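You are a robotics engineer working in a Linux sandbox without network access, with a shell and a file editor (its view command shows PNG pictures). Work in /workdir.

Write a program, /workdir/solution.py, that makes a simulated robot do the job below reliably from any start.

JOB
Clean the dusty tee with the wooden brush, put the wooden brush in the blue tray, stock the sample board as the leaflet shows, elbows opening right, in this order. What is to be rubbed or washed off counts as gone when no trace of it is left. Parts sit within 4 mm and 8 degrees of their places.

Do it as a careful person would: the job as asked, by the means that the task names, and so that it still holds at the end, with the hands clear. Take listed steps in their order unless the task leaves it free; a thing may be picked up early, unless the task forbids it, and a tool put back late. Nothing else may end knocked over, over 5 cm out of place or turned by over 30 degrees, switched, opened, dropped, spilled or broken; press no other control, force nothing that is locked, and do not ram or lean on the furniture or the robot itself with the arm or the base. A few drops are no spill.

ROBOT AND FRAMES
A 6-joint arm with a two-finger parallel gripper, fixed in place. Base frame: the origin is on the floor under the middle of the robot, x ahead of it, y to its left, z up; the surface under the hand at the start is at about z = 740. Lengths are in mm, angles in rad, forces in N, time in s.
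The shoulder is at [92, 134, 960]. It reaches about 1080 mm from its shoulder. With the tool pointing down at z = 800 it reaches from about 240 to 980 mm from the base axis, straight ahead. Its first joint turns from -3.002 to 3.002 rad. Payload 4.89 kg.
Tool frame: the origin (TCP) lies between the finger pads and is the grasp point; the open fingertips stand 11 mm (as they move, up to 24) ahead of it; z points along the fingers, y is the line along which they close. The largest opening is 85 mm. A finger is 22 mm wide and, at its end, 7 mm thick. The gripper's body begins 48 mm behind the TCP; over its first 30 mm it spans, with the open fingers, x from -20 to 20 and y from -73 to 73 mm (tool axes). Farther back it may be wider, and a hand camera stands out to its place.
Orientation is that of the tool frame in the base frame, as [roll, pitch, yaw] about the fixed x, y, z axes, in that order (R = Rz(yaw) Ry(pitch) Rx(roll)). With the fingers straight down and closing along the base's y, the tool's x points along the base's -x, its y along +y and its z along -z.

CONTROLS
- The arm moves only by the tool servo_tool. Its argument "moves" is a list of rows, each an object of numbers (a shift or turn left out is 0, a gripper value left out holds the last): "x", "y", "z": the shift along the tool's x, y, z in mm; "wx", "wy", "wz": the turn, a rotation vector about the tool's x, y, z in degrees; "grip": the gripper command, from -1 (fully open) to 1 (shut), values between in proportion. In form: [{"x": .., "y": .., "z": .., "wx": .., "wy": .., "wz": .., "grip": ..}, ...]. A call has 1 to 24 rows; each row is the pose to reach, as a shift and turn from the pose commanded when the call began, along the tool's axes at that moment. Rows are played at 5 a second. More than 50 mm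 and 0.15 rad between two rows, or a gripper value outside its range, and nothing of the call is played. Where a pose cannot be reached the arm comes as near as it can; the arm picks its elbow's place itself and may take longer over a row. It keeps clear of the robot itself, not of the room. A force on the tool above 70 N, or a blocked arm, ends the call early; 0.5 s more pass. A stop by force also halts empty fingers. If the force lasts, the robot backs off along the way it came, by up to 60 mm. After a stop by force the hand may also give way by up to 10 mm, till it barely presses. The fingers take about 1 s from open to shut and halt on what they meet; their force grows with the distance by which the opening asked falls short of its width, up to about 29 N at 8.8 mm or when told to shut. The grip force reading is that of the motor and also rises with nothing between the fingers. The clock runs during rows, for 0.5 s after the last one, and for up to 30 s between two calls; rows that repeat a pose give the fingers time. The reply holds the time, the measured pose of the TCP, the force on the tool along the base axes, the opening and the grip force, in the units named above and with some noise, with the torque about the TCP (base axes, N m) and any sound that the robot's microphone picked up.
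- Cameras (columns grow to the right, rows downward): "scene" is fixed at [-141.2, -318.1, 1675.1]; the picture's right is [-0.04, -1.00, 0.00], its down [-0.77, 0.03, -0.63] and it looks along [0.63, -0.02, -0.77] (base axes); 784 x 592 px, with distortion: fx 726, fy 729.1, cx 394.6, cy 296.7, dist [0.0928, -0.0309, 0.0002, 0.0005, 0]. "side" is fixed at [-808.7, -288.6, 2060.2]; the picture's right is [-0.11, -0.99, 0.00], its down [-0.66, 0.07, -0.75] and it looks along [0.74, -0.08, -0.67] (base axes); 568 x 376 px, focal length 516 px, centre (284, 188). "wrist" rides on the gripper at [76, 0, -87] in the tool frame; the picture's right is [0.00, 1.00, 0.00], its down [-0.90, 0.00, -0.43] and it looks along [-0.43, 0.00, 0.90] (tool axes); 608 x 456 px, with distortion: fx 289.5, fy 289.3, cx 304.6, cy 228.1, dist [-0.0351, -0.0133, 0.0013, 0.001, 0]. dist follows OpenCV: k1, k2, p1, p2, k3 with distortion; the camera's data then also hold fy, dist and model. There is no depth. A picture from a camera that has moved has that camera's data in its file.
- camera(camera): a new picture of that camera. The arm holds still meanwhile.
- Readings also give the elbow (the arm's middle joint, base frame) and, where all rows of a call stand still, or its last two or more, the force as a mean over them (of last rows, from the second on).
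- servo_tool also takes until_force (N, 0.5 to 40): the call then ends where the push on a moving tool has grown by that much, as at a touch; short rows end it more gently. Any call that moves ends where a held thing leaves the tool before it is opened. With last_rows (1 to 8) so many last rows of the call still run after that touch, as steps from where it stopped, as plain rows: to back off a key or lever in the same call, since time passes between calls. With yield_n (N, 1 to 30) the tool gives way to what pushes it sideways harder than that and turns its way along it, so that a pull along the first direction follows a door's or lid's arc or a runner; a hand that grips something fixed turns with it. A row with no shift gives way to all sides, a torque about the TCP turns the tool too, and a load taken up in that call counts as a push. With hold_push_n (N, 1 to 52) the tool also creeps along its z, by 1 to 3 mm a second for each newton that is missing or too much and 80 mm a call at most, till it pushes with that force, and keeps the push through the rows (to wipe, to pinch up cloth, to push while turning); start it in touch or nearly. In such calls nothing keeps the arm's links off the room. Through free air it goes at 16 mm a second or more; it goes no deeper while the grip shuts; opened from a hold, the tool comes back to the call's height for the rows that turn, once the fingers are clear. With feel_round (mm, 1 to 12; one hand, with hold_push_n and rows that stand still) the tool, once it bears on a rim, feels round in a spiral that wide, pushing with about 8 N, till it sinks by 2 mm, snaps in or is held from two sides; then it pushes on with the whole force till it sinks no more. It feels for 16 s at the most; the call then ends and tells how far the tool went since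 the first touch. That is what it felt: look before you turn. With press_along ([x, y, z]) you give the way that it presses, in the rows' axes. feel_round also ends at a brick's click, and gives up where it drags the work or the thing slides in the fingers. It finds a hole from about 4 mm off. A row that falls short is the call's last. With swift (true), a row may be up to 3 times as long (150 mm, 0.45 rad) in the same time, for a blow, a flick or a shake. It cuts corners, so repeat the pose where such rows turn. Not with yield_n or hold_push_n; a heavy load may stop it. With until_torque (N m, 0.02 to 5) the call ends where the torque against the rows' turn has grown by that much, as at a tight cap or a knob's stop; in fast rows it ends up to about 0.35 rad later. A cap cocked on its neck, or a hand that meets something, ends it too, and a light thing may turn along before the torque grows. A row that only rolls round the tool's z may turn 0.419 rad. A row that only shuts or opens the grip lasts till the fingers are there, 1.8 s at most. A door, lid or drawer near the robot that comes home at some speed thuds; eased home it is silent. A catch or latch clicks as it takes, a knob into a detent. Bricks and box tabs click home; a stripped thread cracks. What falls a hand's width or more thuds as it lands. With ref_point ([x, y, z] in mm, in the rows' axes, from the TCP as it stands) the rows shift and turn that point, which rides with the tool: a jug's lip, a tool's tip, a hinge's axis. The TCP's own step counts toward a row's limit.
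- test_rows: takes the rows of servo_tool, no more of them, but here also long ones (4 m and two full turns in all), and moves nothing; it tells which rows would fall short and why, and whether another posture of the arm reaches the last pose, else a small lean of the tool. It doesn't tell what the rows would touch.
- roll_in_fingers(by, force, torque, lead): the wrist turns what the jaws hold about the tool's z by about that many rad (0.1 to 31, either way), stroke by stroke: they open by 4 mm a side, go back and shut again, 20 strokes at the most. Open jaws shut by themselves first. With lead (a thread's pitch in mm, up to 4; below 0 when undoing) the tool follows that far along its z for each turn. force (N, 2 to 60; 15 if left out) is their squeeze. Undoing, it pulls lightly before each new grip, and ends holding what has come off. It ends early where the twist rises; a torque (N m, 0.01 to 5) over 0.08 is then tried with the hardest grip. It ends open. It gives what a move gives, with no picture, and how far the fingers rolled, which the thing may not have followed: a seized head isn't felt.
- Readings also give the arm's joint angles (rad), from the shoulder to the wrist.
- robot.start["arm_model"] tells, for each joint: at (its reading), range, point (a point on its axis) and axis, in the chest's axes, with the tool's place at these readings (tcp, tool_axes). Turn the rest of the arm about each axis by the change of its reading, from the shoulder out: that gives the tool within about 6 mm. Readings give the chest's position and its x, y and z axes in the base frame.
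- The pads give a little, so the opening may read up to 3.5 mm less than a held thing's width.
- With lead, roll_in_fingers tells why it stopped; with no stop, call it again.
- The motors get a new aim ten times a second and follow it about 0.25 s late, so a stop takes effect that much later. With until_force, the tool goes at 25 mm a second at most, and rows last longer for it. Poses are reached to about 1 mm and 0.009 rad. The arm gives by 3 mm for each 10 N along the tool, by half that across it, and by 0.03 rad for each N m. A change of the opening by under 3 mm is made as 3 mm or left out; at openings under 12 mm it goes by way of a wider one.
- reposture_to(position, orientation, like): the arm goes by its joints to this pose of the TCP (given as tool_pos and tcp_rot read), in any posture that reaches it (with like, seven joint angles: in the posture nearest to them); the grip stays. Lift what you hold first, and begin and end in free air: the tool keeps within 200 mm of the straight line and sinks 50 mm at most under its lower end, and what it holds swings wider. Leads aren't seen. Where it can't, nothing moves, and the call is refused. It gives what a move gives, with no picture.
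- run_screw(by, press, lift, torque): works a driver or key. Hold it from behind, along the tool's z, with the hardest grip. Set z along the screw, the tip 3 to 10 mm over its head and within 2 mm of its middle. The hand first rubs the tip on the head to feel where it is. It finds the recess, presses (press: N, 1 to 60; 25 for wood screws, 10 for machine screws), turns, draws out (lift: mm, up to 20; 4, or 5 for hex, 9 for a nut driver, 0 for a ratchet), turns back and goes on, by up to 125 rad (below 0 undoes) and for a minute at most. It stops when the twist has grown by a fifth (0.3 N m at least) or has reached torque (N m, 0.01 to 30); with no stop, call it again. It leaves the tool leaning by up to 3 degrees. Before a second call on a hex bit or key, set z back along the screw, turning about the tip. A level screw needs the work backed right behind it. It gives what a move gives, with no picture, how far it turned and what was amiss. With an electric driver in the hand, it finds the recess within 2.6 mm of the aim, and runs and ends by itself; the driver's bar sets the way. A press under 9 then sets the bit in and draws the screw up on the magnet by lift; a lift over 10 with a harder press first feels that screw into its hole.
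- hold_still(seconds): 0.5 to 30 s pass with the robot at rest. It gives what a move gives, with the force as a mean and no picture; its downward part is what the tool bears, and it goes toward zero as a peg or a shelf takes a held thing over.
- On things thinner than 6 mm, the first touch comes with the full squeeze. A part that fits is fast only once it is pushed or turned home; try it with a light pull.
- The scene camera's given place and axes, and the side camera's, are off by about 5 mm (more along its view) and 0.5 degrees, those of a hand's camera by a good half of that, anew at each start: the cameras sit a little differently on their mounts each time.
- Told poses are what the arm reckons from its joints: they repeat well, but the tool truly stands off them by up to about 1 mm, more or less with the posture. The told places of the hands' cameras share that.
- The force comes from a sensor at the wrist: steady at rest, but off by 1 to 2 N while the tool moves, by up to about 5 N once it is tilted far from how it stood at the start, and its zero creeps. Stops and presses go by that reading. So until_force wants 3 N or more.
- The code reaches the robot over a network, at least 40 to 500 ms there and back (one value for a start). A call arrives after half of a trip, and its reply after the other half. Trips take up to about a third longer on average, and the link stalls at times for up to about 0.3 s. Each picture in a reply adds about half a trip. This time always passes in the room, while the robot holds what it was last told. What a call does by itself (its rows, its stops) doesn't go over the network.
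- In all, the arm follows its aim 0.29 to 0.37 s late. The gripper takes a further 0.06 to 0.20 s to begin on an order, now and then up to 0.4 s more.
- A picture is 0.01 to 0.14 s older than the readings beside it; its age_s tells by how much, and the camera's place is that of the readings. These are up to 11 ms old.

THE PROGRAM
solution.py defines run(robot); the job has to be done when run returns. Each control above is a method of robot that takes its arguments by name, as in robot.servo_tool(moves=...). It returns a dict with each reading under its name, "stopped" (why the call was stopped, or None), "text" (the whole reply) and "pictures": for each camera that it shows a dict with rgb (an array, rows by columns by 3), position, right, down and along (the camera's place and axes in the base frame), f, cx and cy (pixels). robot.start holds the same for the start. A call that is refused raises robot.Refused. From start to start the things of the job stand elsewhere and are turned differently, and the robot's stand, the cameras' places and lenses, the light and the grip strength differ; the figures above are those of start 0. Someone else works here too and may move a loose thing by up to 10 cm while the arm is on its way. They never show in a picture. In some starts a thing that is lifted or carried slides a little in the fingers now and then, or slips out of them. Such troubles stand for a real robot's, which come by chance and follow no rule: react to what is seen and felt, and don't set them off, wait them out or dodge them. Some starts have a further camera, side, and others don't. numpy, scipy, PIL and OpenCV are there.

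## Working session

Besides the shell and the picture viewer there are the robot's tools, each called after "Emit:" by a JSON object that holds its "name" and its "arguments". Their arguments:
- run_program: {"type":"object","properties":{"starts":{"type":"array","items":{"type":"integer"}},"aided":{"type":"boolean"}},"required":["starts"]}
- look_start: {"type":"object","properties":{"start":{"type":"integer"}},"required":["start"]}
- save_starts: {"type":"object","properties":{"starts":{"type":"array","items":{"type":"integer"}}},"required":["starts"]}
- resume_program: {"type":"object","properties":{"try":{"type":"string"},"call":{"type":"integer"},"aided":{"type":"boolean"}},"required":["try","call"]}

Start 0 reads:
t: 0.0
tool_pos: [630.1, 1.4, 1118.1]
tcp_rot: [-3.141, 0.0, -3.14]
ft_force: [0.0, 0.0, 0.0]
moment: [0.0, 0.0, 0.0]
grip_width: 85.1
finger_force: 0.0
joint angles: [-0.234, 0.148, 0.0, 1.473, 1.621, 1.571, -0.236]
elbow: [123.0, -7.9, 1379.9]
chest position: [-0.0, 0.1, 960.0]
chest axes: [[1.0, 0.0, 0.0], [0.0, 1.0, 0.0], [0.0, 0.0, 1.0]]
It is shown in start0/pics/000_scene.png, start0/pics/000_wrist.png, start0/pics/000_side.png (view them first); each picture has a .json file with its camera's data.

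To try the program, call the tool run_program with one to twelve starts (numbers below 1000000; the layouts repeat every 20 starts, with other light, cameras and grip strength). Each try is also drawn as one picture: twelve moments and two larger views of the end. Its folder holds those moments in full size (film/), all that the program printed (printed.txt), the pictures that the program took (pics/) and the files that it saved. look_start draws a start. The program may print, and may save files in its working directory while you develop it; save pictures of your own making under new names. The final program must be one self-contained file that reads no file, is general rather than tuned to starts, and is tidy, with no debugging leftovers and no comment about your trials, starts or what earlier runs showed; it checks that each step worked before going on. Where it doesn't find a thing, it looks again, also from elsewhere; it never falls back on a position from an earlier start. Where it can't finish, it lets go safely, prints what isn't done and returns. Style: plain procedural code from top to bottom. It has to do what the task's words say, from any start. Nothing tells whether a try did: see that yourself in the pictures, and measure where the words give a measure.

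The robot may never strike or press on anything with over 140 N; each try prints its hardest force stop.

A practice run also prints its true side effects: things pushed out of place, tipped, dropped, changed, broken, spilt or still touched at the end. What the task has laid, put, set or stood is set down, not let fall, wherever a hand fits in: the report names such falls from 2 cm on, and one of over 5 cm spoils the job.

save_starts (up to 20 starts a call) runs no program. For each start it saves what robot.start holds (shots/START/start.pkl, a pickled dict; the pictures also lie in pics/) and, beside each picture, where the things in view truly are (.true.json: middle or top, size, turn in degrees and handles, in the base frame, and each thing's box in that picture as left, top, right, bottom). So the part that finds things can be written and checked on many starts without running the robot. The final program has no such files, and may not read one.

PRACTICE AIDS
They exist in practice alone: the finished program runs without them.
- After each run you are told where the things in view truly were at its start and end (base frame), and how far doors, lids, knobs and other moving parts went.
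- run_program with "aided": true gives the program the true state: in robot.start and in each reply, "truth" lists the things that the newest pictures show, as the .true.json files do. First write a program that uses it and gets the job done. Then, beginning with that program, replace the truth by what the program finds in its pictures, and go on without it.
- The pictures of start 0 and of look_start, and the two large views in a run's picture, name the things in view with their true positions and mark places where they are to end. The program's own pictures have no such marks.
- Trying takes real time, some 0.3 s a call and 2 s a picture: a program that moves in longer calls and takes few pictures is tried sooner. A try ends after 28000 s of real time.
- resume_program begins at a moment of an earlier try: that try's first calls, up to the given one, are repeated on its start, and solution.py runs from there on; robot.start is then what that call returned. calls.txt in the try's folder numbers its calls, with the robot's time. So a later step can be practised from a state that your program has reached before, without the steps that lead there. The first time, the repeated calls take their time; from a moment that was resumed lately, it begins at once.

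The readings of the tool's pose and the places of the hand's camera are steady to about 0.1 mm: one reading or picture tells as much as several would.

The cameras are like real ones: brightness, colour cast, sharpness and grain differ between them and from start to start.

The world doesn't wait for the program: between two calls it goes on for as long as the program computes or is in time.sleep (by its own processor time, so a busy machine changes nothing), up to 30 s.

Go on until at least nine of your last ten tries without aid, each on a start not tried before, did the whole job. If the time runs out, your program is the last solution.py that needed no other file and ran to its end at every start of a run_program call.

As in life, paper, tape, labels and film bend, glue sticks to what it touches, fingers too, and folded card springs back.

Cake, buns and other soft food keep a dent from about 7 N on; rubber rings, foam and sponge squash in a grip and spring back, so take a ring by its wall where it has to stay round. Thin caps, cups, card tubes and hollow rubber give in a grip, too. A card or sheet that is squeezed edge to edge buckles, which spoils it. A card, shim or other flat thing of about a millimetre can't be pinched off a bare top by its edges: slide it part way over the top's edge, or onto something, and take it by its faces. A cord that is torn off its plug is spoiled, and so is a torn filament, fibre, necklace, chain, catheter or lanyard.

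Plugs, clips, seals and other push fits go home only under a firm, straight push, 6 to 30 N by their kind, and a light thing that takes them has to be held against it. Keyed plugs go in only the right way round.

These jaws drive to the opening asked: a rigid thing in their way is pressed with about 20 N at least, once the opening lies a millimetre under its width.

```bash
cd /workdir; ls -laR . | head -50; cat start0/pics/*.json; nproc; free -g; python3 -c "import cv2, scipy, numpy, sys; print(cv2.__version__, scipy.__version__, numpy.__version__, sys.version)"; pip list 2>/dev/null
```

```text
.:
total 16
drwxr-xr-x  4 agent agent 4096 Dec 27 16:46 .
drwxr-xr-x 22 root  root  4096 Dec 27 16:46 ..
drwxr-xr-x  2 agent agent 4096 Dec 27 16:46 pics
drwxr-xr-x  3 agent agent 4096 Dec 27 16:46 start0

./pics:
total 8
drwxr-xr-x 2 agent agent 4096 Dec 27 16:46 .
drwxr-xr-x 4 agent agent 4096 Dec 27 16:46 ..

./start0:
total 12
drwxr-xr-x 3 agent agent 4096 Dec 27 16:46 .
drwxr-xr-x 4 agent agent 4096 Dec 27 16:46 ..
drwxr-xr-x 2 agent agent 4096 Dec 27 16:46 pics

./start0/pics:
total 1356
drwxr-xr-x 2 agent agent   4096 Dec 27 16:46 .
drwxr-xr-x 3 agent agent   4096 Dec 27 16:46 ..
-rw-r--r-- 1 agent agent    277 Jan  1  1970 000_scene.json
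-rw-r--r-- 1 agent agent 586378 Jan  1  1970 000_scene.png
-rw-r--r-- 1 agent agent    197 Jan  1  1970 000_side.json
-rw-r--r-- 1 agent agent 352191 Jan  1  1970 000_side.png
-rw-r--r-- 1 agent agent    269 Jan  1  1970 000_wrist.json
-rw-r--r-- 1 agent agent 425515 Jan  1  1970 000_wrist.png
{"position": [-141.2, -318.1, 1675.1], "right": [-0.0352, -0.9994, 0.0], "down": [-0.7736, 0.0273, -0.6331], "along": [0.6327, -0.0223, -0.7741], "f": 726.0, "cx": 394.6, "cy": 296.7, "fy": 729.1, "dist": [0.0928, -0.0309, 0.0002, 0.0005, 0], "model": "radial", "age_s": 0.118}{"position": [-808.7, -288.6, 2060.2], "right": [-0.1085, -0.9941, 0.0], "down": [-0.6616, 0.0722, -0.7464], "along": [0.742, -0.081, -0.6655], "f": 516.5, "cx": 284.0, "cy": 188.0, "age_s": 0.098}{"position": [553.9, 0.4, 1204.8], "right": [-0.0005, 1.0, 0.0005], "down": [0.9035, 0.0003, 0.4285], "along": [0.4285, 0.0007, -0.9035], "f": 289.5, "cx": 304.6, "cy": 228.1, "fy": 289.3, "dist": [-0.0351, -0.0133, 0.0013, 0.001, 0], "model": "radial", "age_s": 0.041}2
               total        used        free      shared  buff/cache   available
Mem:               3           0           3           0           0           3
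Swap:              0           0           0
4.12.0 1.16.1 2.3.5 3.13.15 (main, Aug  5 2026, 12:25:43) [GCC 15.3.0]
```

View /workdir/start0/pics/000_scene.png

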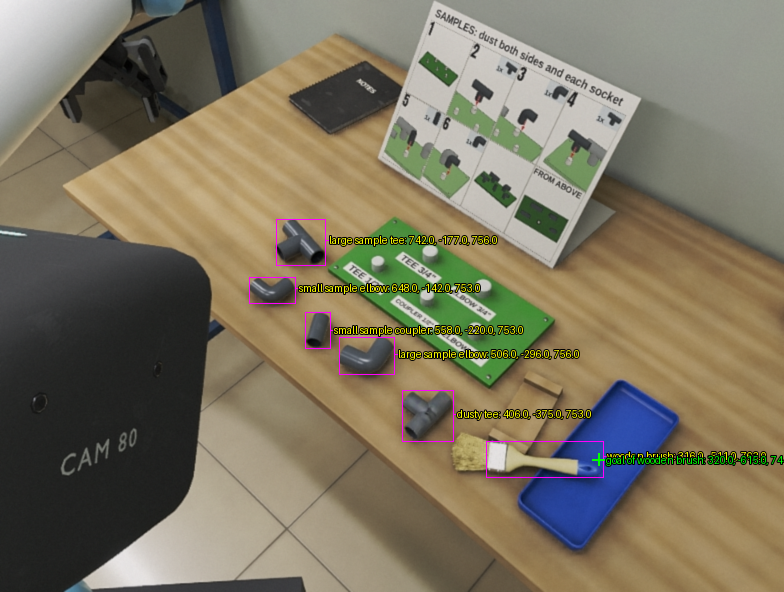

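View /workdir/start0/pics/000_wrist.png

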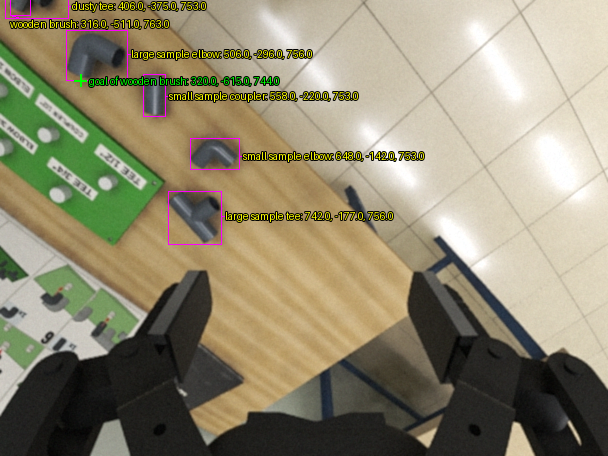

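View /workdir/start0/pics/000_side.png

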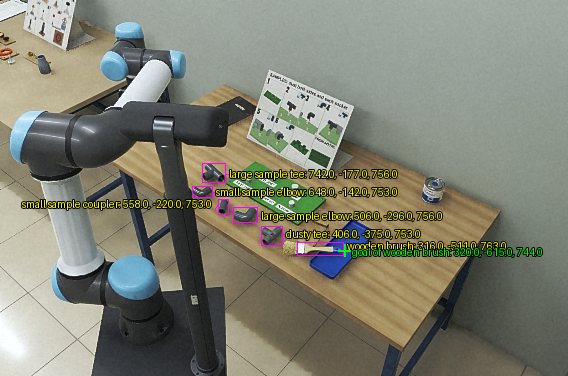

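Emit:
{"name": "save_starts", "arguments": {"starts": [0,1,2,3,4,5,6,7,8,9,10,11,12,13,14,15,16,17,18,19]}}

```text
shots/0: start.pkl, pics/000_scene.true.json, pics/000_wrist.true.json, pics/000_side.true.json
shots/1: start.pkl, pics/000_scene.true.json, pics/000_wrist.true.json, pics/000_side.true.json
shots/2: start.pkl, pics/000_scene.true.json, pics/000_wrist.true.json, pics/000_side.true.json
shots/3: start.pkl, pics/000_scene.true.json, pics/000_wrist.true.json, pics/000_side.true.json
shots/4: start.pkl, pics/000_scene.true.json, pics/000_wrist.true.json, pics/000_side.true.json
shots/5: start.pkl, pics/000_scene.true.json, pics/000_wrist.true.json, pics/000_side.true.json
shots/6: start.pkl, pics/000_scene.true.json, pics/000_wrist.true.json, pics/000_side.true.json
shots/7: start.pkl, pics/000_scene.true.json, pics/000_wrist.true.json, pics/000_side.true.json
shots/8: start.pkl, pics/000_scene.true.json, pics/000_wrist.true.json, pics/000_side.true.json
shots/9: start.pkl, pics/000_scene.true.json, pics/000_wrist.true.json, pics/000_side.true.json
shots/10: start.pkl, pics/000_scene.true.json, pics/000_wrist.true.json, pics/000_side.true.json
shots/11: start.pkl, pics/000_scene.true.json, pics/000_wrist.true.json, pics/000_side.true.json
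shots/12: start.pkl, pics/000_scene.true.json, pics/000_wrist.true.json, pics/000_side.true.json
shots/13: start.pkl, pics/000_scene.true.json, pics/000_wrist.true.json, pics/000_side.true.json
shots/14: start.pkl, pics/000_scene.true.json, pics/000_wrist.true.json, pics/000_side.true.json
shots/15: start.pkl, pics/000_scene.true.json, pics/000_wrist.true.json, pics/000_side.true.json
shots/16: start.pkl, pics/000_scene.true.json, pics/000_wrist.true.json, pics/000_side.true.json
shots/17: start.pkl, pics/000_scene.true.json, pics/000_wrist.true.json, pics/000_side.true.json
shots/18: start.pkl, pics/000_scene.true.json, pics/000_wrist.true.json, pics/000_side.true.json
shots/19: start.pkl, pics/000_scene.true.json, pics/000_wrist.true.json, pics/000_side.true.json
```

```bash
cd /workdir; ls -R shots/0; for f in shots/0/pics/*.true.json; do echo $f; cat $f; echo; done; python3 -c "
import pickle
d=pickle.load(open('shots/0/start.pkl','rb'))
for k,v in d.items():
    if k=='pictures':
        for c,p in v.items():
            print(c,{a:(b.shape if hasattr(b,'shape') and b.size>10 else b) for a,b in p.items()})
    else: print(k,':',v)
"
```

```text
shots/0:
pics
start.pkl

shots/0/pics:
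000_scene.json
000_scene.png
000_scene.true.json
000_side.json
000_side.png
000_side.true.json
000_wrist.json
000_wrist.png
000_wrist.true.json
shots/0/pics/000_scene.true.json
{"time_s": 0.0, "things": [{"name": "wooden brush", "centre": [316.0, -511.0, 763.0], "size": [198.0, 52.0, 13.0], "yaw": 75.0, "tilt": 21, "foot_top_z": [735.0, 791.0], "box": [486, 441, 603, 477]}, {"name": "dusty tee", "centre": [406.0, -375.0, 753.0], "size": [78.0, 53.0, 27.0], "yaw": -44.0, "tilt": 0, "foot_top_z": [740.0, 767.0], "box": [402, 390, 453, 441]}, {"name": "sample tray", "top": [320.0, -615.0, 744.0], "size": [94.0, 254.0], "yaw": -135.0}, {"name": "large sample tee", "centre": [742.0, -177.0, 756.0], "size": [92.0, 63.0, 32.0], "yaw": 33.0, "tilt": 0, "foot_top_z": [740.0, 772.0], "box": [276, 219, 325, 265]}, {"name": "large sample elbow", "centre": [506.0, -296.0, 756.0], "size": [63.0, 63.0, 32.0], "yaw": -30.0, "tilt": 0, "foot_top_z": [740.0, 772.0], "box": [339, 337, 394, 374]}, {"name": "small sample coupler", "centre": [558.0, -220.0, 753.0], "size": [51.0, 27.0, 27.0], "yaw": -12.0, "tilt": 10, "foot_top_z": [738.0, 769.0], "box": [305, 312, 330, 348]}, {"name": "small sample elbow", "centre": [648.0, -142.0, 753.0], "size": [53.0, 53.0, 27.0], "yaw": -45.0, "tilt": 0, "foot_top_z": [740.0, 767.0], "box": [249, 277, 295, 303]}]}
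shots/0/pics/000_side.true.json
{"time_s": 0.0, "things": [{"name": "wooden brush", "centre": [316.0, -511.0, 763.0], "size": [198.0, 52.0, 13.0], "yaw": 75.0, "tilt": 21, "foot_top_z": [735.0, 791.0], "box": [297, 242, 343, 255]}, {"name": "dusty tee", "centre": [406.0, -375.0, 753.0], "size": [78.0, 53.0, 27.0], "yaw": -44.0, "tilt": 0, "foot_top_z": [740.0, 767.0], "box": [261, 226, 282, 245]}, {"name": "sample tray", "top": [320.0, -615.0, 744.0], "size": [94.0, 254.0], "yaw": -135.0}, {"name": "large sample tee", "centre": [742.0, -177.0, 756.0], "size": [92.0, 63.0, 32.0], "yaw": 33.0, "tilt": 0, "foot_top_z": [740.0, 772.0], "box": [202, 163, 225, 182]}, {"name": "large sample elbow", "centre": [506.0, -296.0, 756.0], "size": [63.0, 63.0, 32.0], "yaw": -30.0, "tilt": 0, "foot_top_z": [740.0, 772.0], "box": [233, 207, 257, 222]}, {"name": "small sample coupler", "centre": [558.0, -220.0, 753.0], "size": [51.0, 27.0, 27.0], "yaw": -12.0, "tilt": 10, "foot_top_z": [738.0, 769.0], "box": [218, 199, 228, 214]}, {"name": "small sample elbow", "centre": [648.0, -142.0, 753.0], "size": [53.0, 53.0, 27.0], "yaw": -45.0, "tilt": 0, "foot_top_z": [740.0, 767.0], "box": [192, 186, 212, 197]}]}
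shots/0/pics/000_wrist.true.json
{"time_s": 0.0, "things": [{"name": "wooden brush", "centre": [316.0, -511.0, 763.0], "size": [198.0, 52.0, 13.0], "yaw": 75.0, "tilt": 21, "foot_top_z": [735.0, 791.0], "box": [10, -19, 30, 15]}, {"name": "dusty tee", "centre": [406.0, -375.0, 753.0], "size": [78.0, 53.0, 27.0], "yaw": -44.0, "tilt": 0, "foot_top_z": [740.0, 767.0], "box": [5, -54, 68, 18]}, {"name": "sample tray", "top": [320.0, -615.0, 744.0], "size": [94.0, 254.0], "yaw": -135.0}, {"name": "large sample tee", "centre": [742.0, -177.0, 756.0], "size": [92.0, 63.0, 32.0], "yaw": 33.0, "tilt": 0, "foot_top_z": [740.0, 772.0], "box": [168, 191, 221, 244]}, {"name": "large sample elbow", "centre": [506.0, -296.0, 756.0], "size": [63.0, 63.0, 32.0], "yaw": -30.0, "tilt": 0, "foot_top_z": [740.0, 772.0], "box": [66, 30, 127, 80]}, {"name": "small sample coupler", "centre": [558.0, -220.0, 753.0], "size": [51.0, 27.0, 27.0], "yaw": -12.0, "tilt": 10, "foot_top_z": [738.0, 769.0], "box": [143, 74, 165, 116]}, {"name": "small sample elbow", "centre": [648.0, -142.0, 753.0], "size": [53.0, 53.0, 27.0], "yaw": -45.0, "tilt": 0, "foot_top_z": [740.0, 767.0], "box": [190, 138, 239, 169]}]}
stopped : None
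text : t: 0.0
tool_pos: [630.1, 1.4, 1118.1]
tcp_rot: [-3.141, 0.0, -3.14]
ft_force: [0.0, 0.0, 0.0]
moment: [0.0, 0.0, 0.0]
grip_width: 85.1
finger_force: 0.0
joint angles: [-0.234, 0.148, 0.0, 1.473, 1.621, 1.571, -0.236]
elbow: [123.0, -7.9, 1379.9]
chest position: [-0.0, 0.1, 960.0]
chest axes: [[1.0, 0.0, 0.0], [0.0, 1.0, 0.0], [0.0, 0.0, 1.0]]
t : 0.0
tool_pos : [630.1, 1.4, 1118.1]
tcp_rot : [-3.141, 0.0, -3.14]
ft_force : [0.0, 0.0, 0.0]
moment : [0.0, 0.0, 0.0]
grip_width : 85.1
finger_force : 0.0
joint angles : [-0.234, 0.148, 0.0, 1.473, 1.621, 1.571, -0.236]
elbow : [123.0, -7.9, 1379.9]
chest position : [-0.0, 0.1, 960.0]
chest axes : [[1.0, 0.0, 0.0], [0.0, 1.0, 0.0], [0.0, 0.0, 1.0]]
scene {'position': array([-141.2, -318.1, 1675.1]), 'right': array([-0.0352, -0.9994,  0.    ]), 'down': array([-0.7736,  0.0273, -0.6331]), 'along': array([ 0.6327, -0.0223, -0.7741]), 'f': 726.0, 'cx': 394.6, 'cy': 296.7, 'fy': 729.1, 'dist': array([ 0.0928, -0.0309,  0.0002,  0.0005,  0.    ]), 'model': 'radial', 'age_s': 0.118, 'rgb': (592, 784, 3)}
wrist {'position': array([5.5390e+02, 4.0000e-01, 1.2048e+03]), 'right': array([-5.e-04,  1.e+00,  5.e-04]), 'down': array([9.035e-01, 3.000e-04, 4.285e-01]), 'along': array([ 4.285e-01,  7.000e-04, -9.035e-01]), 'f': 289.5, 'cx': 304.6, 'cy': 228.1, 'fy': 289.3, 'dist': array([-0.0351, -0.0133,  0.0013,  0.001 ,  0.    ]), 'model': 'radial', 'age_s': 0.041, 'rgb': (456, 608, 3)}
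side {'position': array([-808.7, -288.6, 2060.2]), 'right': array([-0.1085, -0.9941,  0.    ]), 'down': array([-0.6616,  0.0722, -0.7464]), 'along': array([ 0.742 , -0.081 , -0.6655]), 'f': 516.5, 'cx': 284.0, 'cy': 188.0, 'age_s': 0.098, 'rgb': (376, 568, 3)}
arm_model : {'at': [-0.23457, 0.14888, 0.0, 1.47323, 1.62141, 1.57149, -0.23544], 'range': [[-2.96706, 2.96706], [-1.65806, 1.95477], [0.0, 0.0], [0.03491, 2.86234], [-1.15192, 4.76475], [-2.96706, 2.96706], [-3.05433, 3.05433]], 'point': [[60.0, 0.0, 0.0], [92.1, 134.2, 0.0], [92.1, 134.2, 0.0], [122.9, -7.8, 420.3], [503.7, -98.8, 400.2], [533.2, 24.7, 400.2], [630.4, 1.4, 300.1]], 'axis': [[0.0, 0.0, 1.0], [0.2323, 0.9726, 0.0], [0.0, 0.0, 0.0], [0.2323, 0.9726, 0.0], [-0.2323, -0.9726, 0.0], [-0.9726, 0.2323, 0.0007], [-0.0008, -0.0005, -1.0]], 'slides': [False, False, False, False, False, False, False], 'tcp': [630.3, 1.4, 158.1], 'tool_axes': [[-1.0, -0.0009, 0.0008], [-0.0009, 1.0, -0.0005], [-0.0008, -0.0005, -1.0]]}
```

```bash
cd /workdir; cat > montage.py <<'E'
import sys, cv2, numpy as np
def montage(files, out, cols=2, scale=1.0):
    ims=[cv2.imread(f) if isinstance(f,str) else f for f in files]
    h=max(i.shape[0] for i in ims); w=max(i.shape[1] for i in ims)
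    rows=(len(ims)+cols-1)//cols
    M=np.zeros((rows*h,cols*w,3),np.uint8)
    for k,i in enumerate(ims):
        M[(k//cols)*h:(k//cols)*h+i.shape[0],(k%cols)*w:(k%cols)*w+i.shape[1]]=i
    if scale!=1: M=cv2.resize(M,None,fx=scale,fy=scale,interpolation=cv2.INTER_AREA if scale<1 else cv2.INTER_CUBIC)
    cv2.imwrite(out,M)
if __name__=='__main__':
    montage(sys.argv[4:],sys.argv[1],int(sys.argv[2]),float(sys.argv[3]))
E
mkdir -p v; python3 montage.py v/a.png 2 1 shots/{1,2,3,4}/pics/000_scene.png
python3 montage.py v/b.png 4 0.6 shots/{5,6,7,8,9,10,11,12,13,14,15,16}/pics/000_scene.png
python3 - <<'E'
import json,pickle,numpy as np
for s in range(20):
    d=pickle.load(open(f'shots/{s}/start.pkl','rb'))
    print(s,d['tool_pos'],d['tcp_rot'],d['chest position'],np.array(d['arm_model']['point'][1]), [(c,p['rgb'].shape[:2],p['f']) for c,p in d['pictures'].items()])
    T={}
    for c in d['pictures']:
        for t in json.load(open(f'shots/{s}/pics/000_{c}.true.json'))['things']: T[t['name']]=t
    for n,t in T.items(): print('    ',n,t.get('centre',t.get('top')),t['size'],t['yaw'],t.get('tilt'))
E
```

```text
0 [630.1, 1.4, 1118.1] [-3.141, 0.0, -3.14] [-0.0, 0.1, 960.0] [ 92.1 134.2   0. ] [('scene', (592, 784), 726.0), ('wrist', (456, 608), 289.5), ('side', (376, 568), 516.5)]
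     wooden brush [316.0, -511.0, 763.0] [198.0, 52.0, 13.0] 75.0 21
     dusty tee [406.0, -375.0, 753.0] [78.0, 53.0, 27.0] -44.0 0
     sample tray [320.0, -615.0, 744.0] [94.0, 254.0] -135.0 None
     large sample tee [742.0, -177.0, 756.0] [92.0, 63.0, 32.0] 33.0 0
     large sample elbow [506.0, -296.0, 756.0] [63.0, 63.0, 32.0] -30.0 0
     small sample coupler [558.0, -220.0, 753.0] [51.0, 27.0, 27.0] -12.0 10
     small sample elbow [648.0, -142.0, 753.0] [53.0, 53.0, 27.0] -45.0 0
1 [421.1, -407.4, 1156.4] [3.141, 0.0, -3.141] [0.0, -0.1, 959.9] [182.6  63.4   0. ] [('scene', (592, 784), 595.0), ('wrist', (456, 608), 289.5), ('side', (376, 568), 516.5)]
     wooden brush [633.0, -574.0, 757.0] [198.0, 52.0, 13.0] 90.0 1
     dusty tee [533.0, -380.0, 753.0] [78.0, 53.0, 27.0] -117.0 0
     sample tray [356.0, -643.0, 744.0] [94.0, 254.0] -119.0 None
     large sample tee [878.0, -103.0, 756.0] [92.0, 63.0, 32.0] -23.0 0
     large sample elbow [579.0, -270.0, 756.0] [63.0, 63.0, 32.0] -120.0 0
     small sample coupler [649.0, -190.0, 753.0] [51.0, 27.0, 27.0] -24.0 10
     small sample elbow [733.0, -145.0, 753.0] [53.0, 53.0, 27.0] -114.0 0
     brush rest [491.0, -567.0, 750.0] [140.0, 56.0, 19.0] -35.0 0
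2 [147.7, -413.9, 1186.9] [-3.14, 0.0, -3.141] [-0.2, 0.1, 960.0] [197.1 -15.6   0. ] [('scene', (592, 784), 564.1), ('wrist', (456, 608), 289.5), ('side', (376, 568), 516.5)]
     wooden brush [513.0, -447.0, 763.0] [198.0, 52.0, 13.0] -52.0 11
     dusty tee [485.0, -286.0, 753.0] [78.0, 53.0, 27.0] 45.0 0
     sample tray [398.0, -562.0, 744.0] [94.0, 254.0] -133.0 None
     large sample tee [889.0, -151.0, 756.0] [92.0, 63.0, 32.0] -31.0 0
     large sample elbow [549.0, -225.0, 756.0] [63.0, 63.0, 32.0] -130.0 0
     small sample coupler [637.0, -82.0, 753.0] [51.0, 27.0, 27.0] -66.0 10
     small sample elbow [715.0, -11.0, 753.0] [53.0, 53.0, 27.0] -179.0 0
3 [322.0, -485.7, 1094.2] [3.14, 0.0, 3.142] [0.2, -0.1, 959.9] [193.7  34.1   0. ] [('scene', (592, 784), 640.5), ('wrist', (456, 608), 289.5), ('side', (376, 568), 516.5)]
     wooden brush [334.0, -429.0, 761.0] [198.0, 52.0, 13.0] 96.0 10
     dusty tee [517.0, -315.0, 753.0] [78.0, 53.0, 27.0] 90.0 0
     sample tray [354.0, -529.0, 744.0] [94.0, 254.0] -126.0 None
     large sample tee [890.0, -171.0, 756.0] [92.0, 63.0, 32.0] -52.0 0
     large sample elbow [569.0, -199.0, 756.0] [63.0, 63.0, 32.0] 67.0 0
     small sample coupler [653.0, -135.0, 753.0] [51.0, 27.0, 27.0] -63.0 10
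     small sample elbow [745.0, -31.0, 753.0] [53.0, 53.0, 27.0] 96.0 0
     blue tray [354.0, -529.0, 750.0] [100.0, 260.0, 20.0] -126.0 0
     brush rest [415.0, -429.0, 750.0] [140.0, 56.0, 19.0] -26.0 0
4 [253.6, -368.1, 1113.2] [3.139, 0.0, 3.14] [0.1, -0.2, 960.0] [196.3  21.4   0. ] [('scene', (592, 784), 774.4), ('wrist', (456, 608), 289.5), ('side', (376, 568), 516.5)]
     wooden brush [494.0, -599.0, 753.0] [198.0, 52.0, 13.0] 80.0 7
     dusty tee [387.0, -378.0, 753.0] [78.0, 53.0, 27.0] 177.0 0
     sample tray [338.0, -694.0, 744.0] [94.0, 254.0] -131.0 None
     large sample tee [902.0, -280.0, 756.0] [92.0, 63.0, 32.0] 176.0 0
     large sample elbow [472.0, -295.0, 756.0] [63.0, 63.0, 32.0] 169.0 0
     small sample coupler [591.0, -252.0, 753.0] [51.0, 27.0, 27.0] -10.0 10
     small sample elbow [736.0, -109.0, 753.0] [53.0, 53.0, 27.0] 116.0 0
     brush rest [386.0, -559.0, 750.0] [140.0, 56.0, 19.0] -28.0 0
5 [580.3, -79.2, 1173.8] [3.142, 0.002, -3.141] [0.0, 0.0, 960.1] [114.9 126.6   0. ] [('scene', (592, 784), 717.8), ('wrist', (456, 608), 289.5), ('side', (376, 568), 450.6)]
     wooden brush [416.0, -406.0, 763.0] [198.0, 52.0, 13.0] 93.0 31
     dusty tee [493.0, -269.0, 753.0] [78.0, 53.0, 27.0] 26.0 0
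     sample tray [379.0, -484.0, 744.0] [94.0, 254.0] -155.0 None
     large sample tee [919.0, -55.0, 756.0] [92.0, 63.0, 32.0] 171.0 0
     large sample elbow [600.0, -203.0, 756.0] [63.0, 63.0, 32.0] 114.0 0
     small sample coupler [677.0, -96.0, 753.0] [51.0, 27.0, 27.0] -68.0 10
     small sample elbow [797.0, 4.0, 753.0] [53.0, 53.0, 27.0] -80.0 0
6 [339.0, -309.2, 1135.8] [-3.14, 0.0, 3.141] [0.1, -0.1, 960.0] [186.7  54.7   0. ] [('scene', (592, 784), 645.6), ('wrist', (456, 608), 289.5), ('side', (376, 568), 516.5)]
     wooden brush [600.0, -498.0, 760.0] [198.0, 52.0, 13.0] -75.0 9
     dusty tee [463.0, -364.0, 753.0] [78.0, 53.0, 27.0] -21.0 0
     sample tray [427.0, -590.0, 744.0] [94.0, 254.0] -135.0 None
     large sample tee [947.0, -183.0, 756.0] [92.0, 63.0, 32.0] -75.0 0
     large sample elbow [651.0, -280.0, 756.0] [63.0, 63.0, 32.0] -91.0 0
     small sample coupler [669.0, -175.0, 753.0] [51.0, 27.0, 27.0] -67.0 10
     small sample elbow [749.0, -78.0, 753.0] [53.0, 53.0, 27.0] -117.0 0
7 [399.0, -384.3, 1142.0] [3.141, 0.0, 3.142] [-0.0, 0.0, 959.9] [183.8  61.1   0. ] [('scene', (592, 784), 646.9), ('wrist', (456, 608), 289.5), ('side', (376, 568), 512.3)]
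     wooden brush [553.0, -609.0, 755.0] [198.0, 52.0, 13.0] -138.0 6
     dusty tee [413.0, -347.0, 753.0] [78.0, 53.0, 27.0] -51.0 0
     sample tray [387.0, -743.0, 744.0] [94.0, 254.0] -147.0 None
     large sample tee [790.0, -187.0, 756.0] [92.0, 63.0, 32.0] 71.0 0
     large sample elbow [523.0, -288.0, 756.0] [63.0, 63.0, 32.0] -170.0 0
     small sample coupler [584.0, -231.0, 753.0] [51.0, 27.0, 27.0] -40.0 10
     small sample elbow [640.0, -145.0, 753.0] [53.0, 53.0, 27.0] 49.0 0
     brush rest [440.0, -564.0, 750.0] [140.0, 56.0, 19.0] -30.0 0
8 [535.0, -163.2, 1109.5] [-3.141, 0.0, -3.141] [-0.0, 0.0, 959.9] [138.  113.8   0. ] [('scene', (592, 784), 737.8), ('wrist', (456, 608), 289.5), ('side', (376, 568), 461.5)]
     wooden brush [484.0, -471.0, 758.0] [198.0, 52.0, 13.0] 26.0 8
     dusty tee [444.0, -315.0, 753.0] [78.0, 53.0, 27.0] 64.0 0
     sample tray [408.0, -540.0, 744.0] [94.0, 254.0] -143.0 None
     large sample tee [913.0, -92.0, 756.0] [92.0, 63.0, 32.0] -103.0 0
     large sample elbow [635.0, -223.0, 756.0] [63.0, 63.0, 32.0] -167.0 0
     small sample coupler [703.0, -102.0, 753.0] [51.0, 27.0, 27.0] -74.0 10
     small sample elbow [743.0, -1.0, 753.0] [53.0, 53.0, 27.0] 139.0 0
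9 [441.3, -398.0, 1173.7] [3.142, 0.0, 3.142] [-0.1, 0.0, 960.1] [179.9  68.4   0. ] [('scene', (592, 784), 774.4), ('wrist', (456, 608), 289.5), ('side', (376, 568), 516.5)]
     wooden brush [594.0, -564.0, 756.0] [198.0, 52.0, 13.0] -71.0 14
     dusty tee [449.0, -381.0, 753.0] [78.0, 53.0, 27.0] -46.0 0
     sample tray [390.0, -700.0, 744.0] [94.0, 254.0] -161.0 None
     large sample tee [813.0, -157.0, 756.0] [92.0, 63.0, 32.0] -178.0 0
     large sample elbow [549.0, -304.0, 756.0] [63.0, 63.0, 32.0] -81.0 0
     small sample coupler [623.0, -194.0, 753.0] [51.0, 27.0, 27.0] -28.0 10
     small sample elbow [756.0, -66.0, 753.0] [53.0, 53.0, 27.0] -44.0 0
10 [578.4, -9.4, 1194.6] [3.141, 0.0, -3.141] [-0.2, -0.1, 959.9] [ 98.1 132.6   0. ] [('scene', (592, 784), 774.4), ('wrist', (456, 608), 289.5), ('side', (376, 568), 516.5)]
     wooden brush [474.0, -506.0, 762.0] [198.0, 52.0, 13.0] -137.0 11
     dusty tee [447.0, -238.0, 753.0] [78.0, 53.0, 27.0] -161.0 0
     sample tray [420.0, -547.0, 744.0] [94.0, 254.0] -132.0 None
     large sample tee [824.0, 94.0, 756.0] [92.0, 63.0, 32.0] 65.0 0
     large sample elbow [500.0, -117.0, 756.0] [63.0, 63.0, 32.0] -33.0 0
     small sample coupler [585.0, -45.0, 753.0] [51.0, 27.0, 27.0] -72.0 10
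     small sample elbow [778.0, -14.0, 753.0] [53.0, 53.0, 27.0] 139.0 0
11 [133.1, -537.0, 1105.3] [-3.139, 0.0, -3.14] [-0.2, 0.2, 960.1] [197.1 -15.8   0. ] [('scene', (592, 784), 759.2), ('wrist', (456, 608), 289.5), ('side', (376, 568), 516.5)]
     wooden brush [616.0, -628.0, 754.0] [198.0, 52.0, 13.0] 80.0 7
     dusty tee [473.0, -444.0, 753.0] [78.0, 53.0, 27.0] -20.0 0
     sample tray [470.0, -746.0, 744.0] [94.0, 254.0] -124.0 None
     large sample tee [1007.0, -192.0, 756.0] [92.0, 63.0, 32.0] -165.0 0
     large sample elbow [593.0, -321.0, 756.0] [63.0, 63.0, 32.0] -104.0 0
     small sample coupler [668.0, -263.0, 753.0] [51.0, 27.0, 27.0] -28.0 10
     small sample elbow [760.0, -145.0, 753.0] [53.0, 53.0, 27.0] 69.0 0
12 [558.9, -20.1, 1135.4] [3.142, 0.0, 3.142] [0.1, -0.0, 960.2] [102.4 131.3   0. ] [('scene', (592, 784), 702.2), ('wrist', (456, 608), 289.5), ('side', (376, 568), 456.2)]
     wooden brush [341.0, -561.0, 765.0] [198.0, 52.0, 13.0] 95.0 0
     dusty tee [446.0, -419.0, 753.0] [78.0, 53.0, 27.0] -131.0 0
     sample tray [406.0, -737.0, 744.0] [94.0, 254.0] -127.0 None
     large sample tee [912.0, -294.0, 756.0] [92.0, 63.0, 32.0] -82.0 0
     large sample elbow [548.0, -337.0, 756.0] [63.0, 63.0, 32.0] -9.0 0
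     small sample coupler [597.0, -265.0, 753.0] [51.0, 27.0, 27.0] -59.0 10
     small sample elbow [786.0, -215.0, 753.0] [53.0, 53.0, 27.0] -122.0 0
13 [542.0, -0.2, 1183.3] [-3.141, 0.002, -3.141] [0.0, -0.1, 960.0] [ 98.4 132.6   0. ] [('scene', (592, 784), 749.8), ('wrist', (456, 608), 289.5), ('side', (376, 568), 360.8)]
     wooden brush [500.0, -595.0, 755.0] [198.0, 52.0, 13.0] 138.0 37
     dusty tee [503.0, -349.0, 753.0] [78.0, 53.0, 27.0] 66.0 0
     sample tray [397.0, -627.0, 744.0] [94.0, 254.0] -124.0 None
     large sample tee [842.0, -34.0, 756.0] [92.0, 63.0, 32.0] 0.0 0
     large sample elbow [640.0, -309.0, 756.0] [63.0, 63.0, 32.0] -103.0 0
     small sample coupler [687.0, -174.0, 753.0] [51.0, 27.0, 27.0] -58.0 10
     small sample elbow [757.0, -112.0, 753.0] [53.0, 53.0, 27.0] 179.0 0
14 [398.7, -375.7, 1166.0] [3.141, 0.0, 3.142] [0.1, -0.0, 959.9] [183.3  62.    0. ] [('scene', (592, 784), 730.0), ('wrist', (456, 608), 289.5), ('side', (376, 568), 452.9)]
     wooden brush [349.0, -579.0, 765.0] [198.0, 52.0, 13.0] -37.0 3
     dusty tee [378.0, -349.0, 753.0] [78.0, 53.0, 27.0] 8.0 0
     sample tray [280.0, -599.0, 744.0] [94.0, 254.0] -135.0 None
     large sample tee [778.0, -117.0, 756.0] [92.0, 63.0, 32.0] -61.0 0
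     large sample elbow [471.0, -255.0, 756.0] [63.0, 63.0, 32.0] 35.0 0
     small sample coupler [562.0, -213.0, 753.0] [51.0, 27.0, 27.0] -27.0 10
     small sample elbow [574.0, -120.0, 753.0] [53.0, 53.0, 27.0] -36.0 0
     brush rest [370.0, -520.0, 750.0] [140.0, 56.0, 19.0] -62.0 0
15 [430.4, 199.0, 1187.4] [3.14, 0.0, -3.141] [0.0, -0.0, 960.0] [ 37.  136.1   0. ] [('scene', (592, 784), 695.2), ('wrist', (456, 608), 289.5), ('side', (376, 568), 516.5)]
     wooden brush [504.0, -512.0, 765.0] [198.0, 52.0, 13.0] 16.0 1
     dusty tee [517.0, -145.0, 753.0] [78.0, 53.0, 27.0] 143.0 0
     sample tray [453.0, -551.0, 744.0] [94.0, 254.0] -132.0 None
     large sample tee [862.0, 42.0, 756.0] [92.0, 63.0, 32.0] 145.0 0
     large sample elbow [568.0, -228.0, 756.0] [63.0, 63.0, 32.0] -152.0 0
     small sample coupler [612.0, -109.0, 753.0] [51.0, 27.0, 27.0] -4.0 10
     small sample elbow [744.0, -23.0, 753.0] [53.0, 53.0, 27.0] -54.0 0
16 [308.3, -320.7, 1168.9] [3.142, 0.0, 3.142] [0.2, 0.2, 960.0] [190.9  43.7   0. ] [('scene', (592, 784), 605.5), ('wrist', (456, 608), 289.5), ('side', (376, 568), 498.6)]
     wooden brush [549.0, -556.0, 763.0] [198.0, 52.0, 13.0] -125.0 2
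     dusty tee [446.0, -369.0, 753.0] [78.0, 53.0, 27.0] 120.0 0
     sample tray [434.0, -618.0, 744.0] [94.0, 254.0] -124.0 None
     large sample tee [1014.0, -279.0, 756.0] [92.0, 63.0, 32.0] -61.0 0
     large sample elbow [544.0, -214.0, 756.0] [63.0, 63.0, 32.0] 173.0 0
     small sample coupler [637.0, -189.0, 753.0] [51.0, 27.0, 27.0] -25.0 10
     small sample elbow [837.0, -119.0, 753.0] [53.0, 53.0, 27.0] -174.0 0
17 [532.1, -177.5, 1147.1] [-3.141, 0.002, 3.14] [-0.0, -0.1, 960.0] [141.2 111.6   0. ] [('scene', (592, 784), 685.6), ('wrist', (456, 608), 289.5), ('side', (376, 568), 516.5)]
     wooden brush [555.0, -516.0, 763.0] [198.0, 52.0, 13.0] 3.0 3
     dusty tee [501.0, -323.0, 753.0] [78.0, 53.0, 27.0] -80.0 0
     sample tray [403.0, -605.0, 744.0] [94.0, 254.0] -141.0 None
     large sample tee [830.0, -165.0, 756.0] [92.0, 63.0, 32.0] 106.0 0
     large sample elbow [570.0, -255.0, 756.0] [63.0, 63.0, 32.0] 139.0 0
     small sample coupler [618.0, -202.0, 753.0] [51.0, 27.0, 27.0] -54.0 10
     small sample elbow [711.0, -93.0, 753.0] [53.0, 53.0, 27.0] -31.0 0
18 [562.3, 57.4, 1168.2] [-3.142, 0.0, -3.141] [0.1, -0.1, 960.1] [ 81.2 136.4   0. ] [('scene', (592, 784), 610.6), ('wrist', (456, 608), 289.5), ('side', (376, 568), 516.5)]
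     wooden brush [488.0, -505.0, 758.0] [198.0, 52.0, 13.0] -60.0 1
     dusty tee [353.0, -367.0, 753.0] [78.0, 53.0, 27.0] -84.0 0
     sample tray [270.0, -629.0, 744.0] [94.0, 254.0] -133.0 None
     large sample tee [831.0, -206.0, 756.0] [92.0, 63.0, 32.0] 44.0 0
     large sample elbow [474.0, -241.0, 756.0] [63.0, 63.0, 32.0] -103.0 0
     small sample coupler [567.0, -163.0, 753.0] [51.0, 27.0, 27.0] -57.0 10
     small sample elbow [735.0, -104.0, 753.0] [53.0, 53.0, 27.0] -167.0 0
19 [631.3, 97.5, 1122.6] [-3.141, 0.0, -3.142] [0.1, -0.2, 960.1] [ 68.9 137.7   0. ] [('scene', (592, 784), 659.6), ('wrist', (456, 608), 289.5), ('side', (376, 568), 414.6)]
     wooden brush [426.0, -563.0, 764.0] [198.0, 52.0, 13.0] 54.0 3
     dusty tee [490.0, -366.0, 753.0] [78.0, 53.0, 27.0] 87.0 0
     sample tray [347.0, -619.0, 744.0] [94.0, 254.0] -144.0 None
     large sample tee [865.0, -208.0, 756.0] [92.0, 63.0, 32.0] 138.0 0
     large sample elbow [546.0, -253.0, 756.0] [63.0, 63.0, 32.0] -41.0 0
     small sample coupler [622.0, -212.0, 753.0] [51.0, 27.0, 27.0] -29.0 10
     small sample elbow [703.0, -112.0, 753.0] [53.0, 53.0, 27.0] 109.0 0
```

View /workdir/v/a.png

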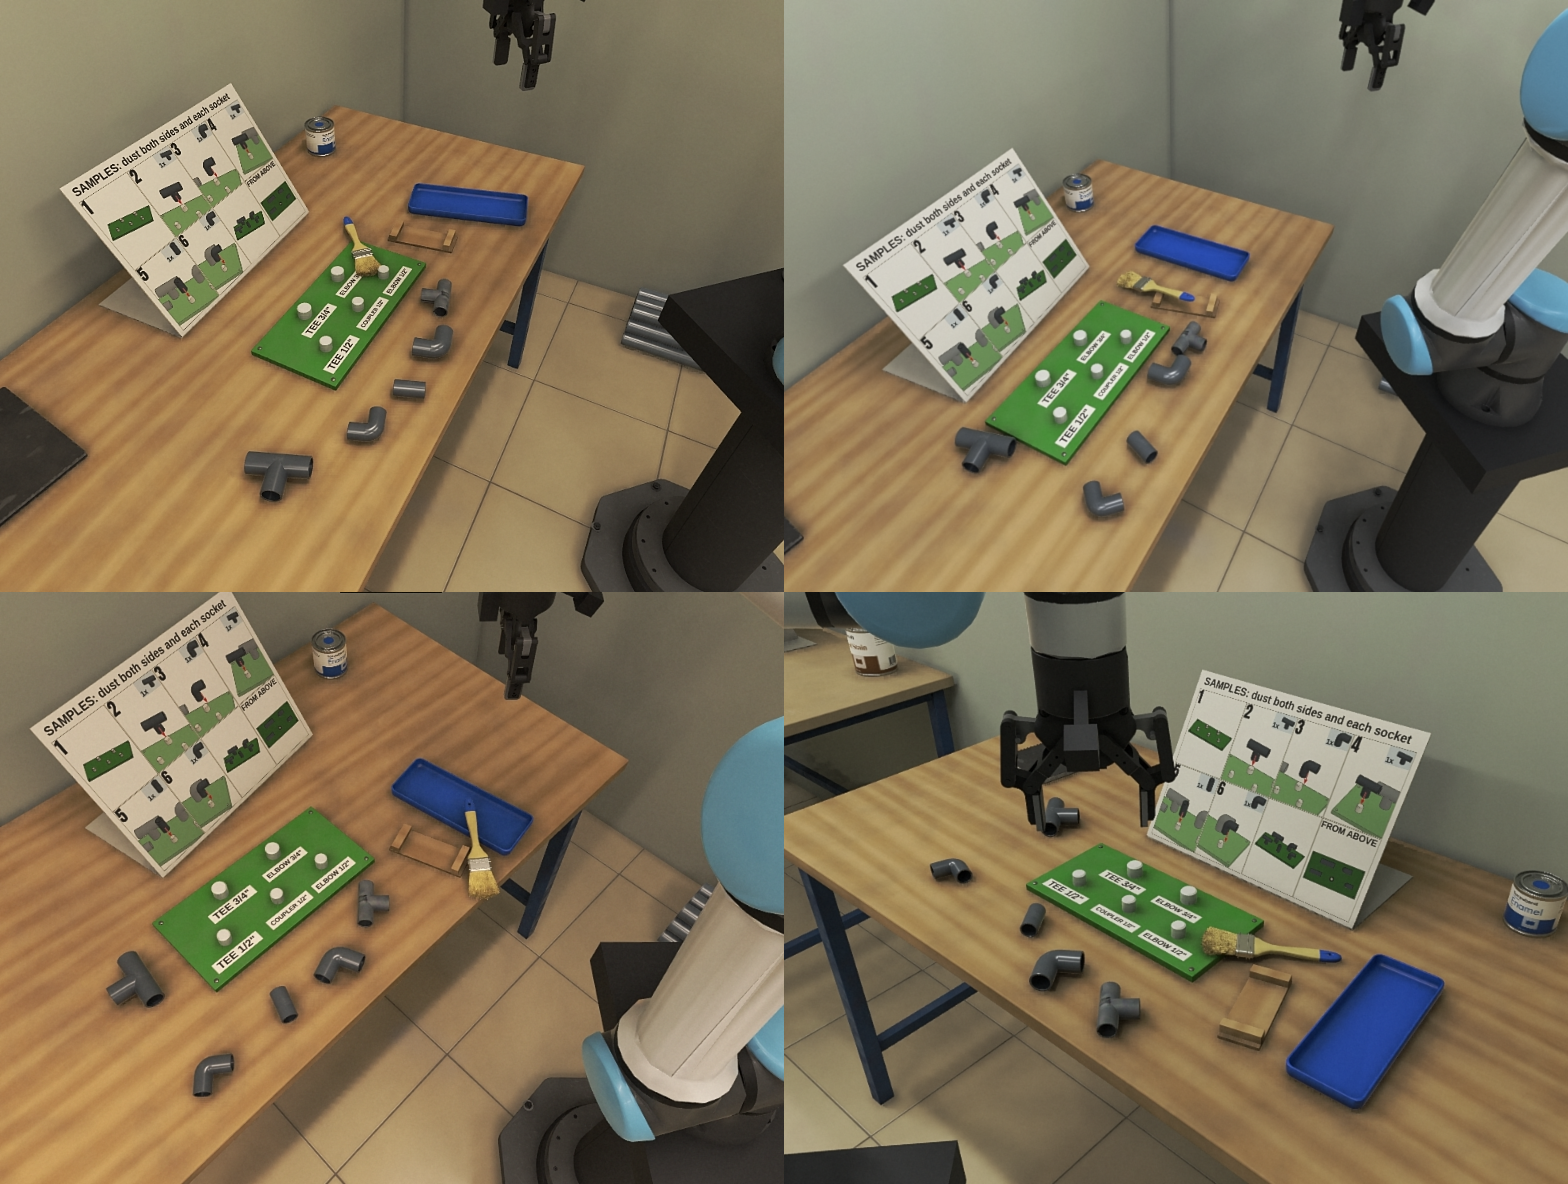

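View /workdir/v/b.png

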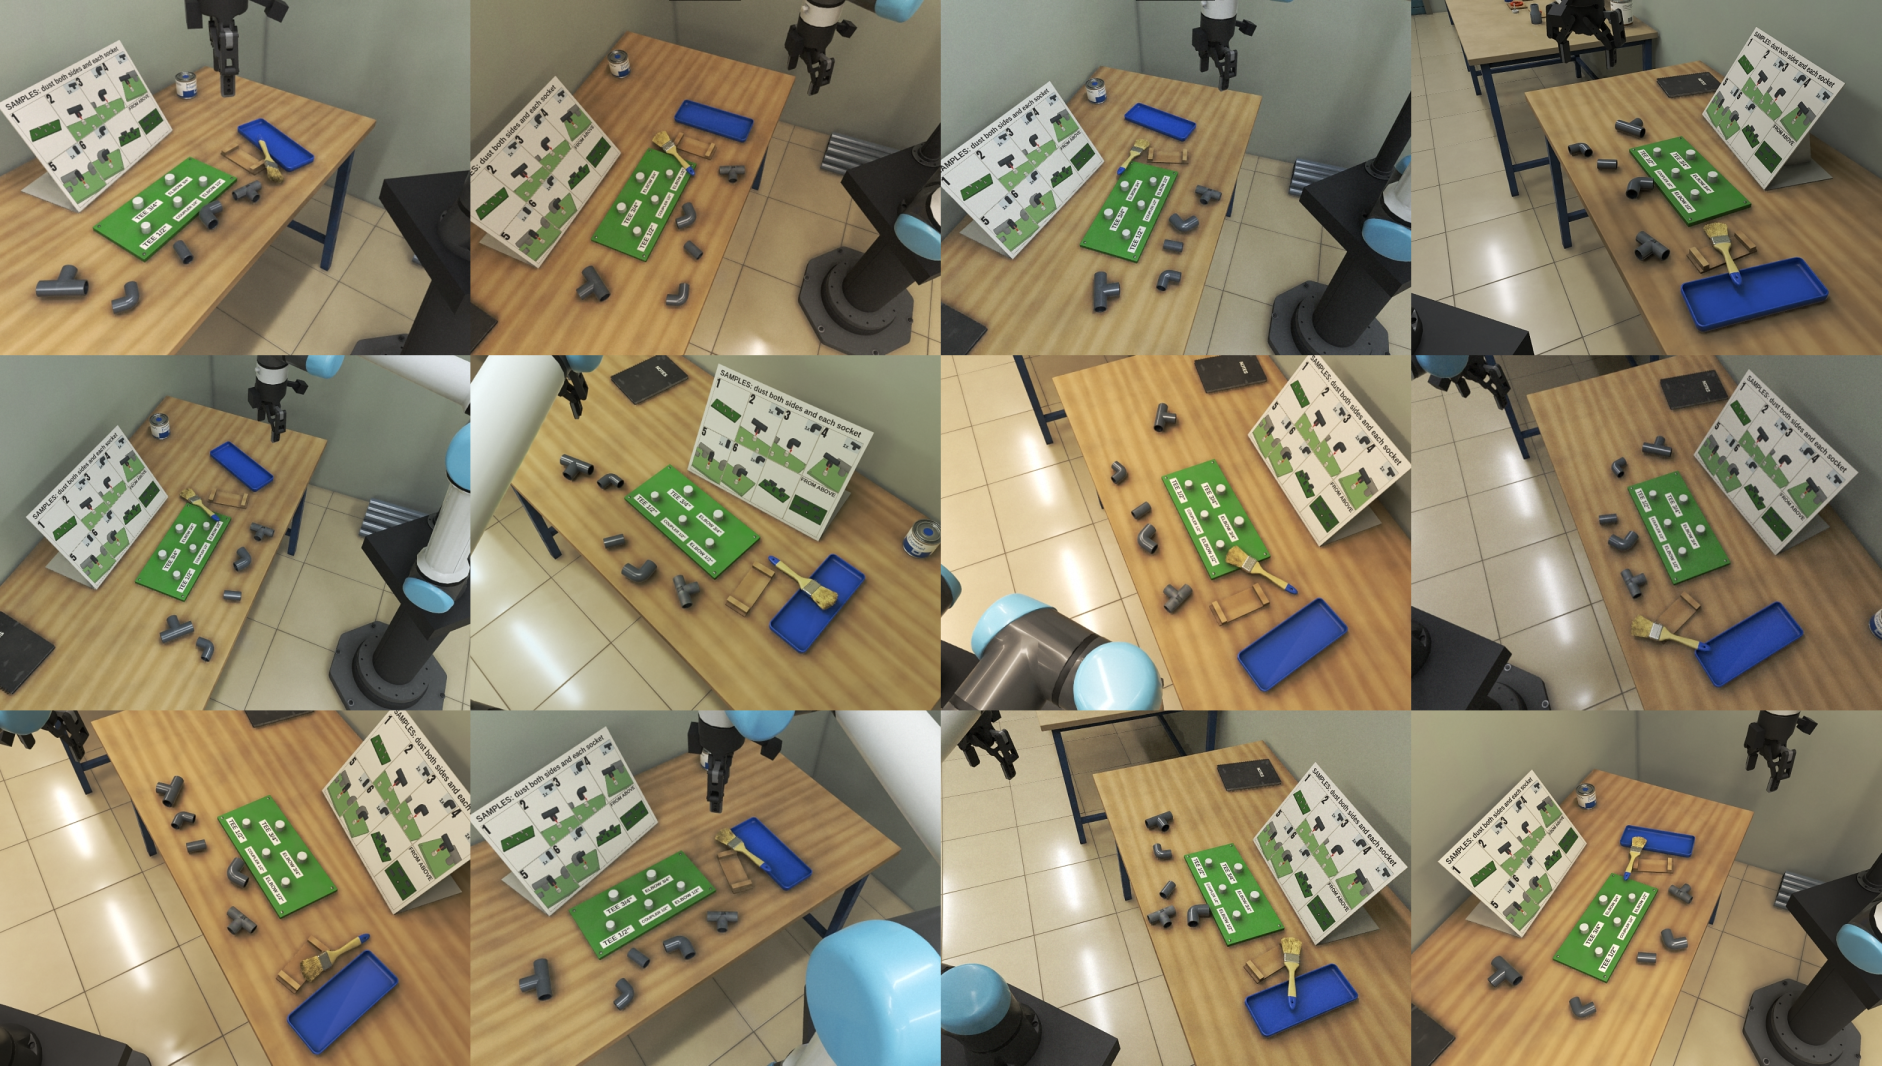

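```bash
cd /workdir; cat > geo.py <<'E'
import numpy as np, cv2, json, pickle
from scipy.spatial.transform import Rotation as Rot
def cam_mats(p):
    K=np.array([[p['f'],0,p['cx']],[0,p.get('fy',p['f']),p['cy']],[0,0,1.]])
    D=np.array(p.get('dist',np.zeros(5)),float)
    R=np.array([p['right'],p['down'],p['along']],float)
    return K,D,R,np.array(p['position'],float)
def project(p,X):
    K,D,R,C=cam_mats(p); X=np.asarray(X,float).reshape(-1,3)
    Y=(X-C)@R.T
    x=Y[:,0]/Y[:,2]; y=Y[:,1]/Y[:,2]; r2=x*x+y*y
    g=1+D[0]*r2+D[1]*r2*r2+D[4]*r2**3
    xd=x*g+2*D[2]*x*y+D[3]*(r2+2*x*x); yd=y*g+D[2]*(r2+2*y*y)+2*D[3]*x*y
    return np.c_[K[0,0]*xd+K[0,2],K[1,1]*yd+K[1,2]]
def rays(p,uv):
    K,D,R,C=cam_mats(p)
    n=cv2.undistortPoints(np.asarray(uv,float).reshape(-1,1,2),K,D).reshape(-1,2)
    d=np.c_[n,np.ones(len(n))]@R
    return d/np.linalg.norm(d,axis=1)[:,None]
def on_plane(p,uv,z):
    d=rays(p,uv); C=np.array(p['position'],float)
    return C+d*((z-C[2])/d[:,2])[:,None]
def load(path):
    p=json.load(open(path.replace('.png','.json'))); p['rgb']=cv2.imread(path)[:,:,::-1].copy(); return p
def start(s): return pickle.load(open(f'/workdir/shots/{s}/start.pkl','rb'))
E
python3 - <<'E'
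from geo import *
p=start(0)['pictures']['scene']
print(on_plane(p,[(329,268),(393,217),(555,320),(492,384)],748))
print(on_plane(p,[(379,158),(554,268),(615,212)],740))
print(on_plane(p,[(378,262),(430,251),(484,285),(427,296)],765))
print(on_plane(p,[(63,186),(337,35),(540,590)],740))
E
```

```text
[[ 683.32712255 -235.35921228  748.        ]
 [ 802.06141226 -348.44591341  748.        ]
 [ 559.59932995 -599.61659112  748.        ]
 [ 443.27668639 -484.70162919  748.        ]]
[[ 974.1913411  -326.75456229  740.        ]
 [ 676.63459077 -619.79495624  740.        ]
 [ 807.12628824 -752.71950979  740.        ]]
[[ 678.79216752 -319.01903551  765.        ]
 [ 700.75166689 -408.19855595  765.        ]
 [ 622.15025177 -491.56275784  765.        ]
 [ 602.26855848 -396.83455906  765.        ]]
[[ 909.61671803  262.24550377  740.        ]
 [1407.5842142  -239.01526878  740.        ]
 [ 150.79402326 -508.1127296   740.        ]]
```

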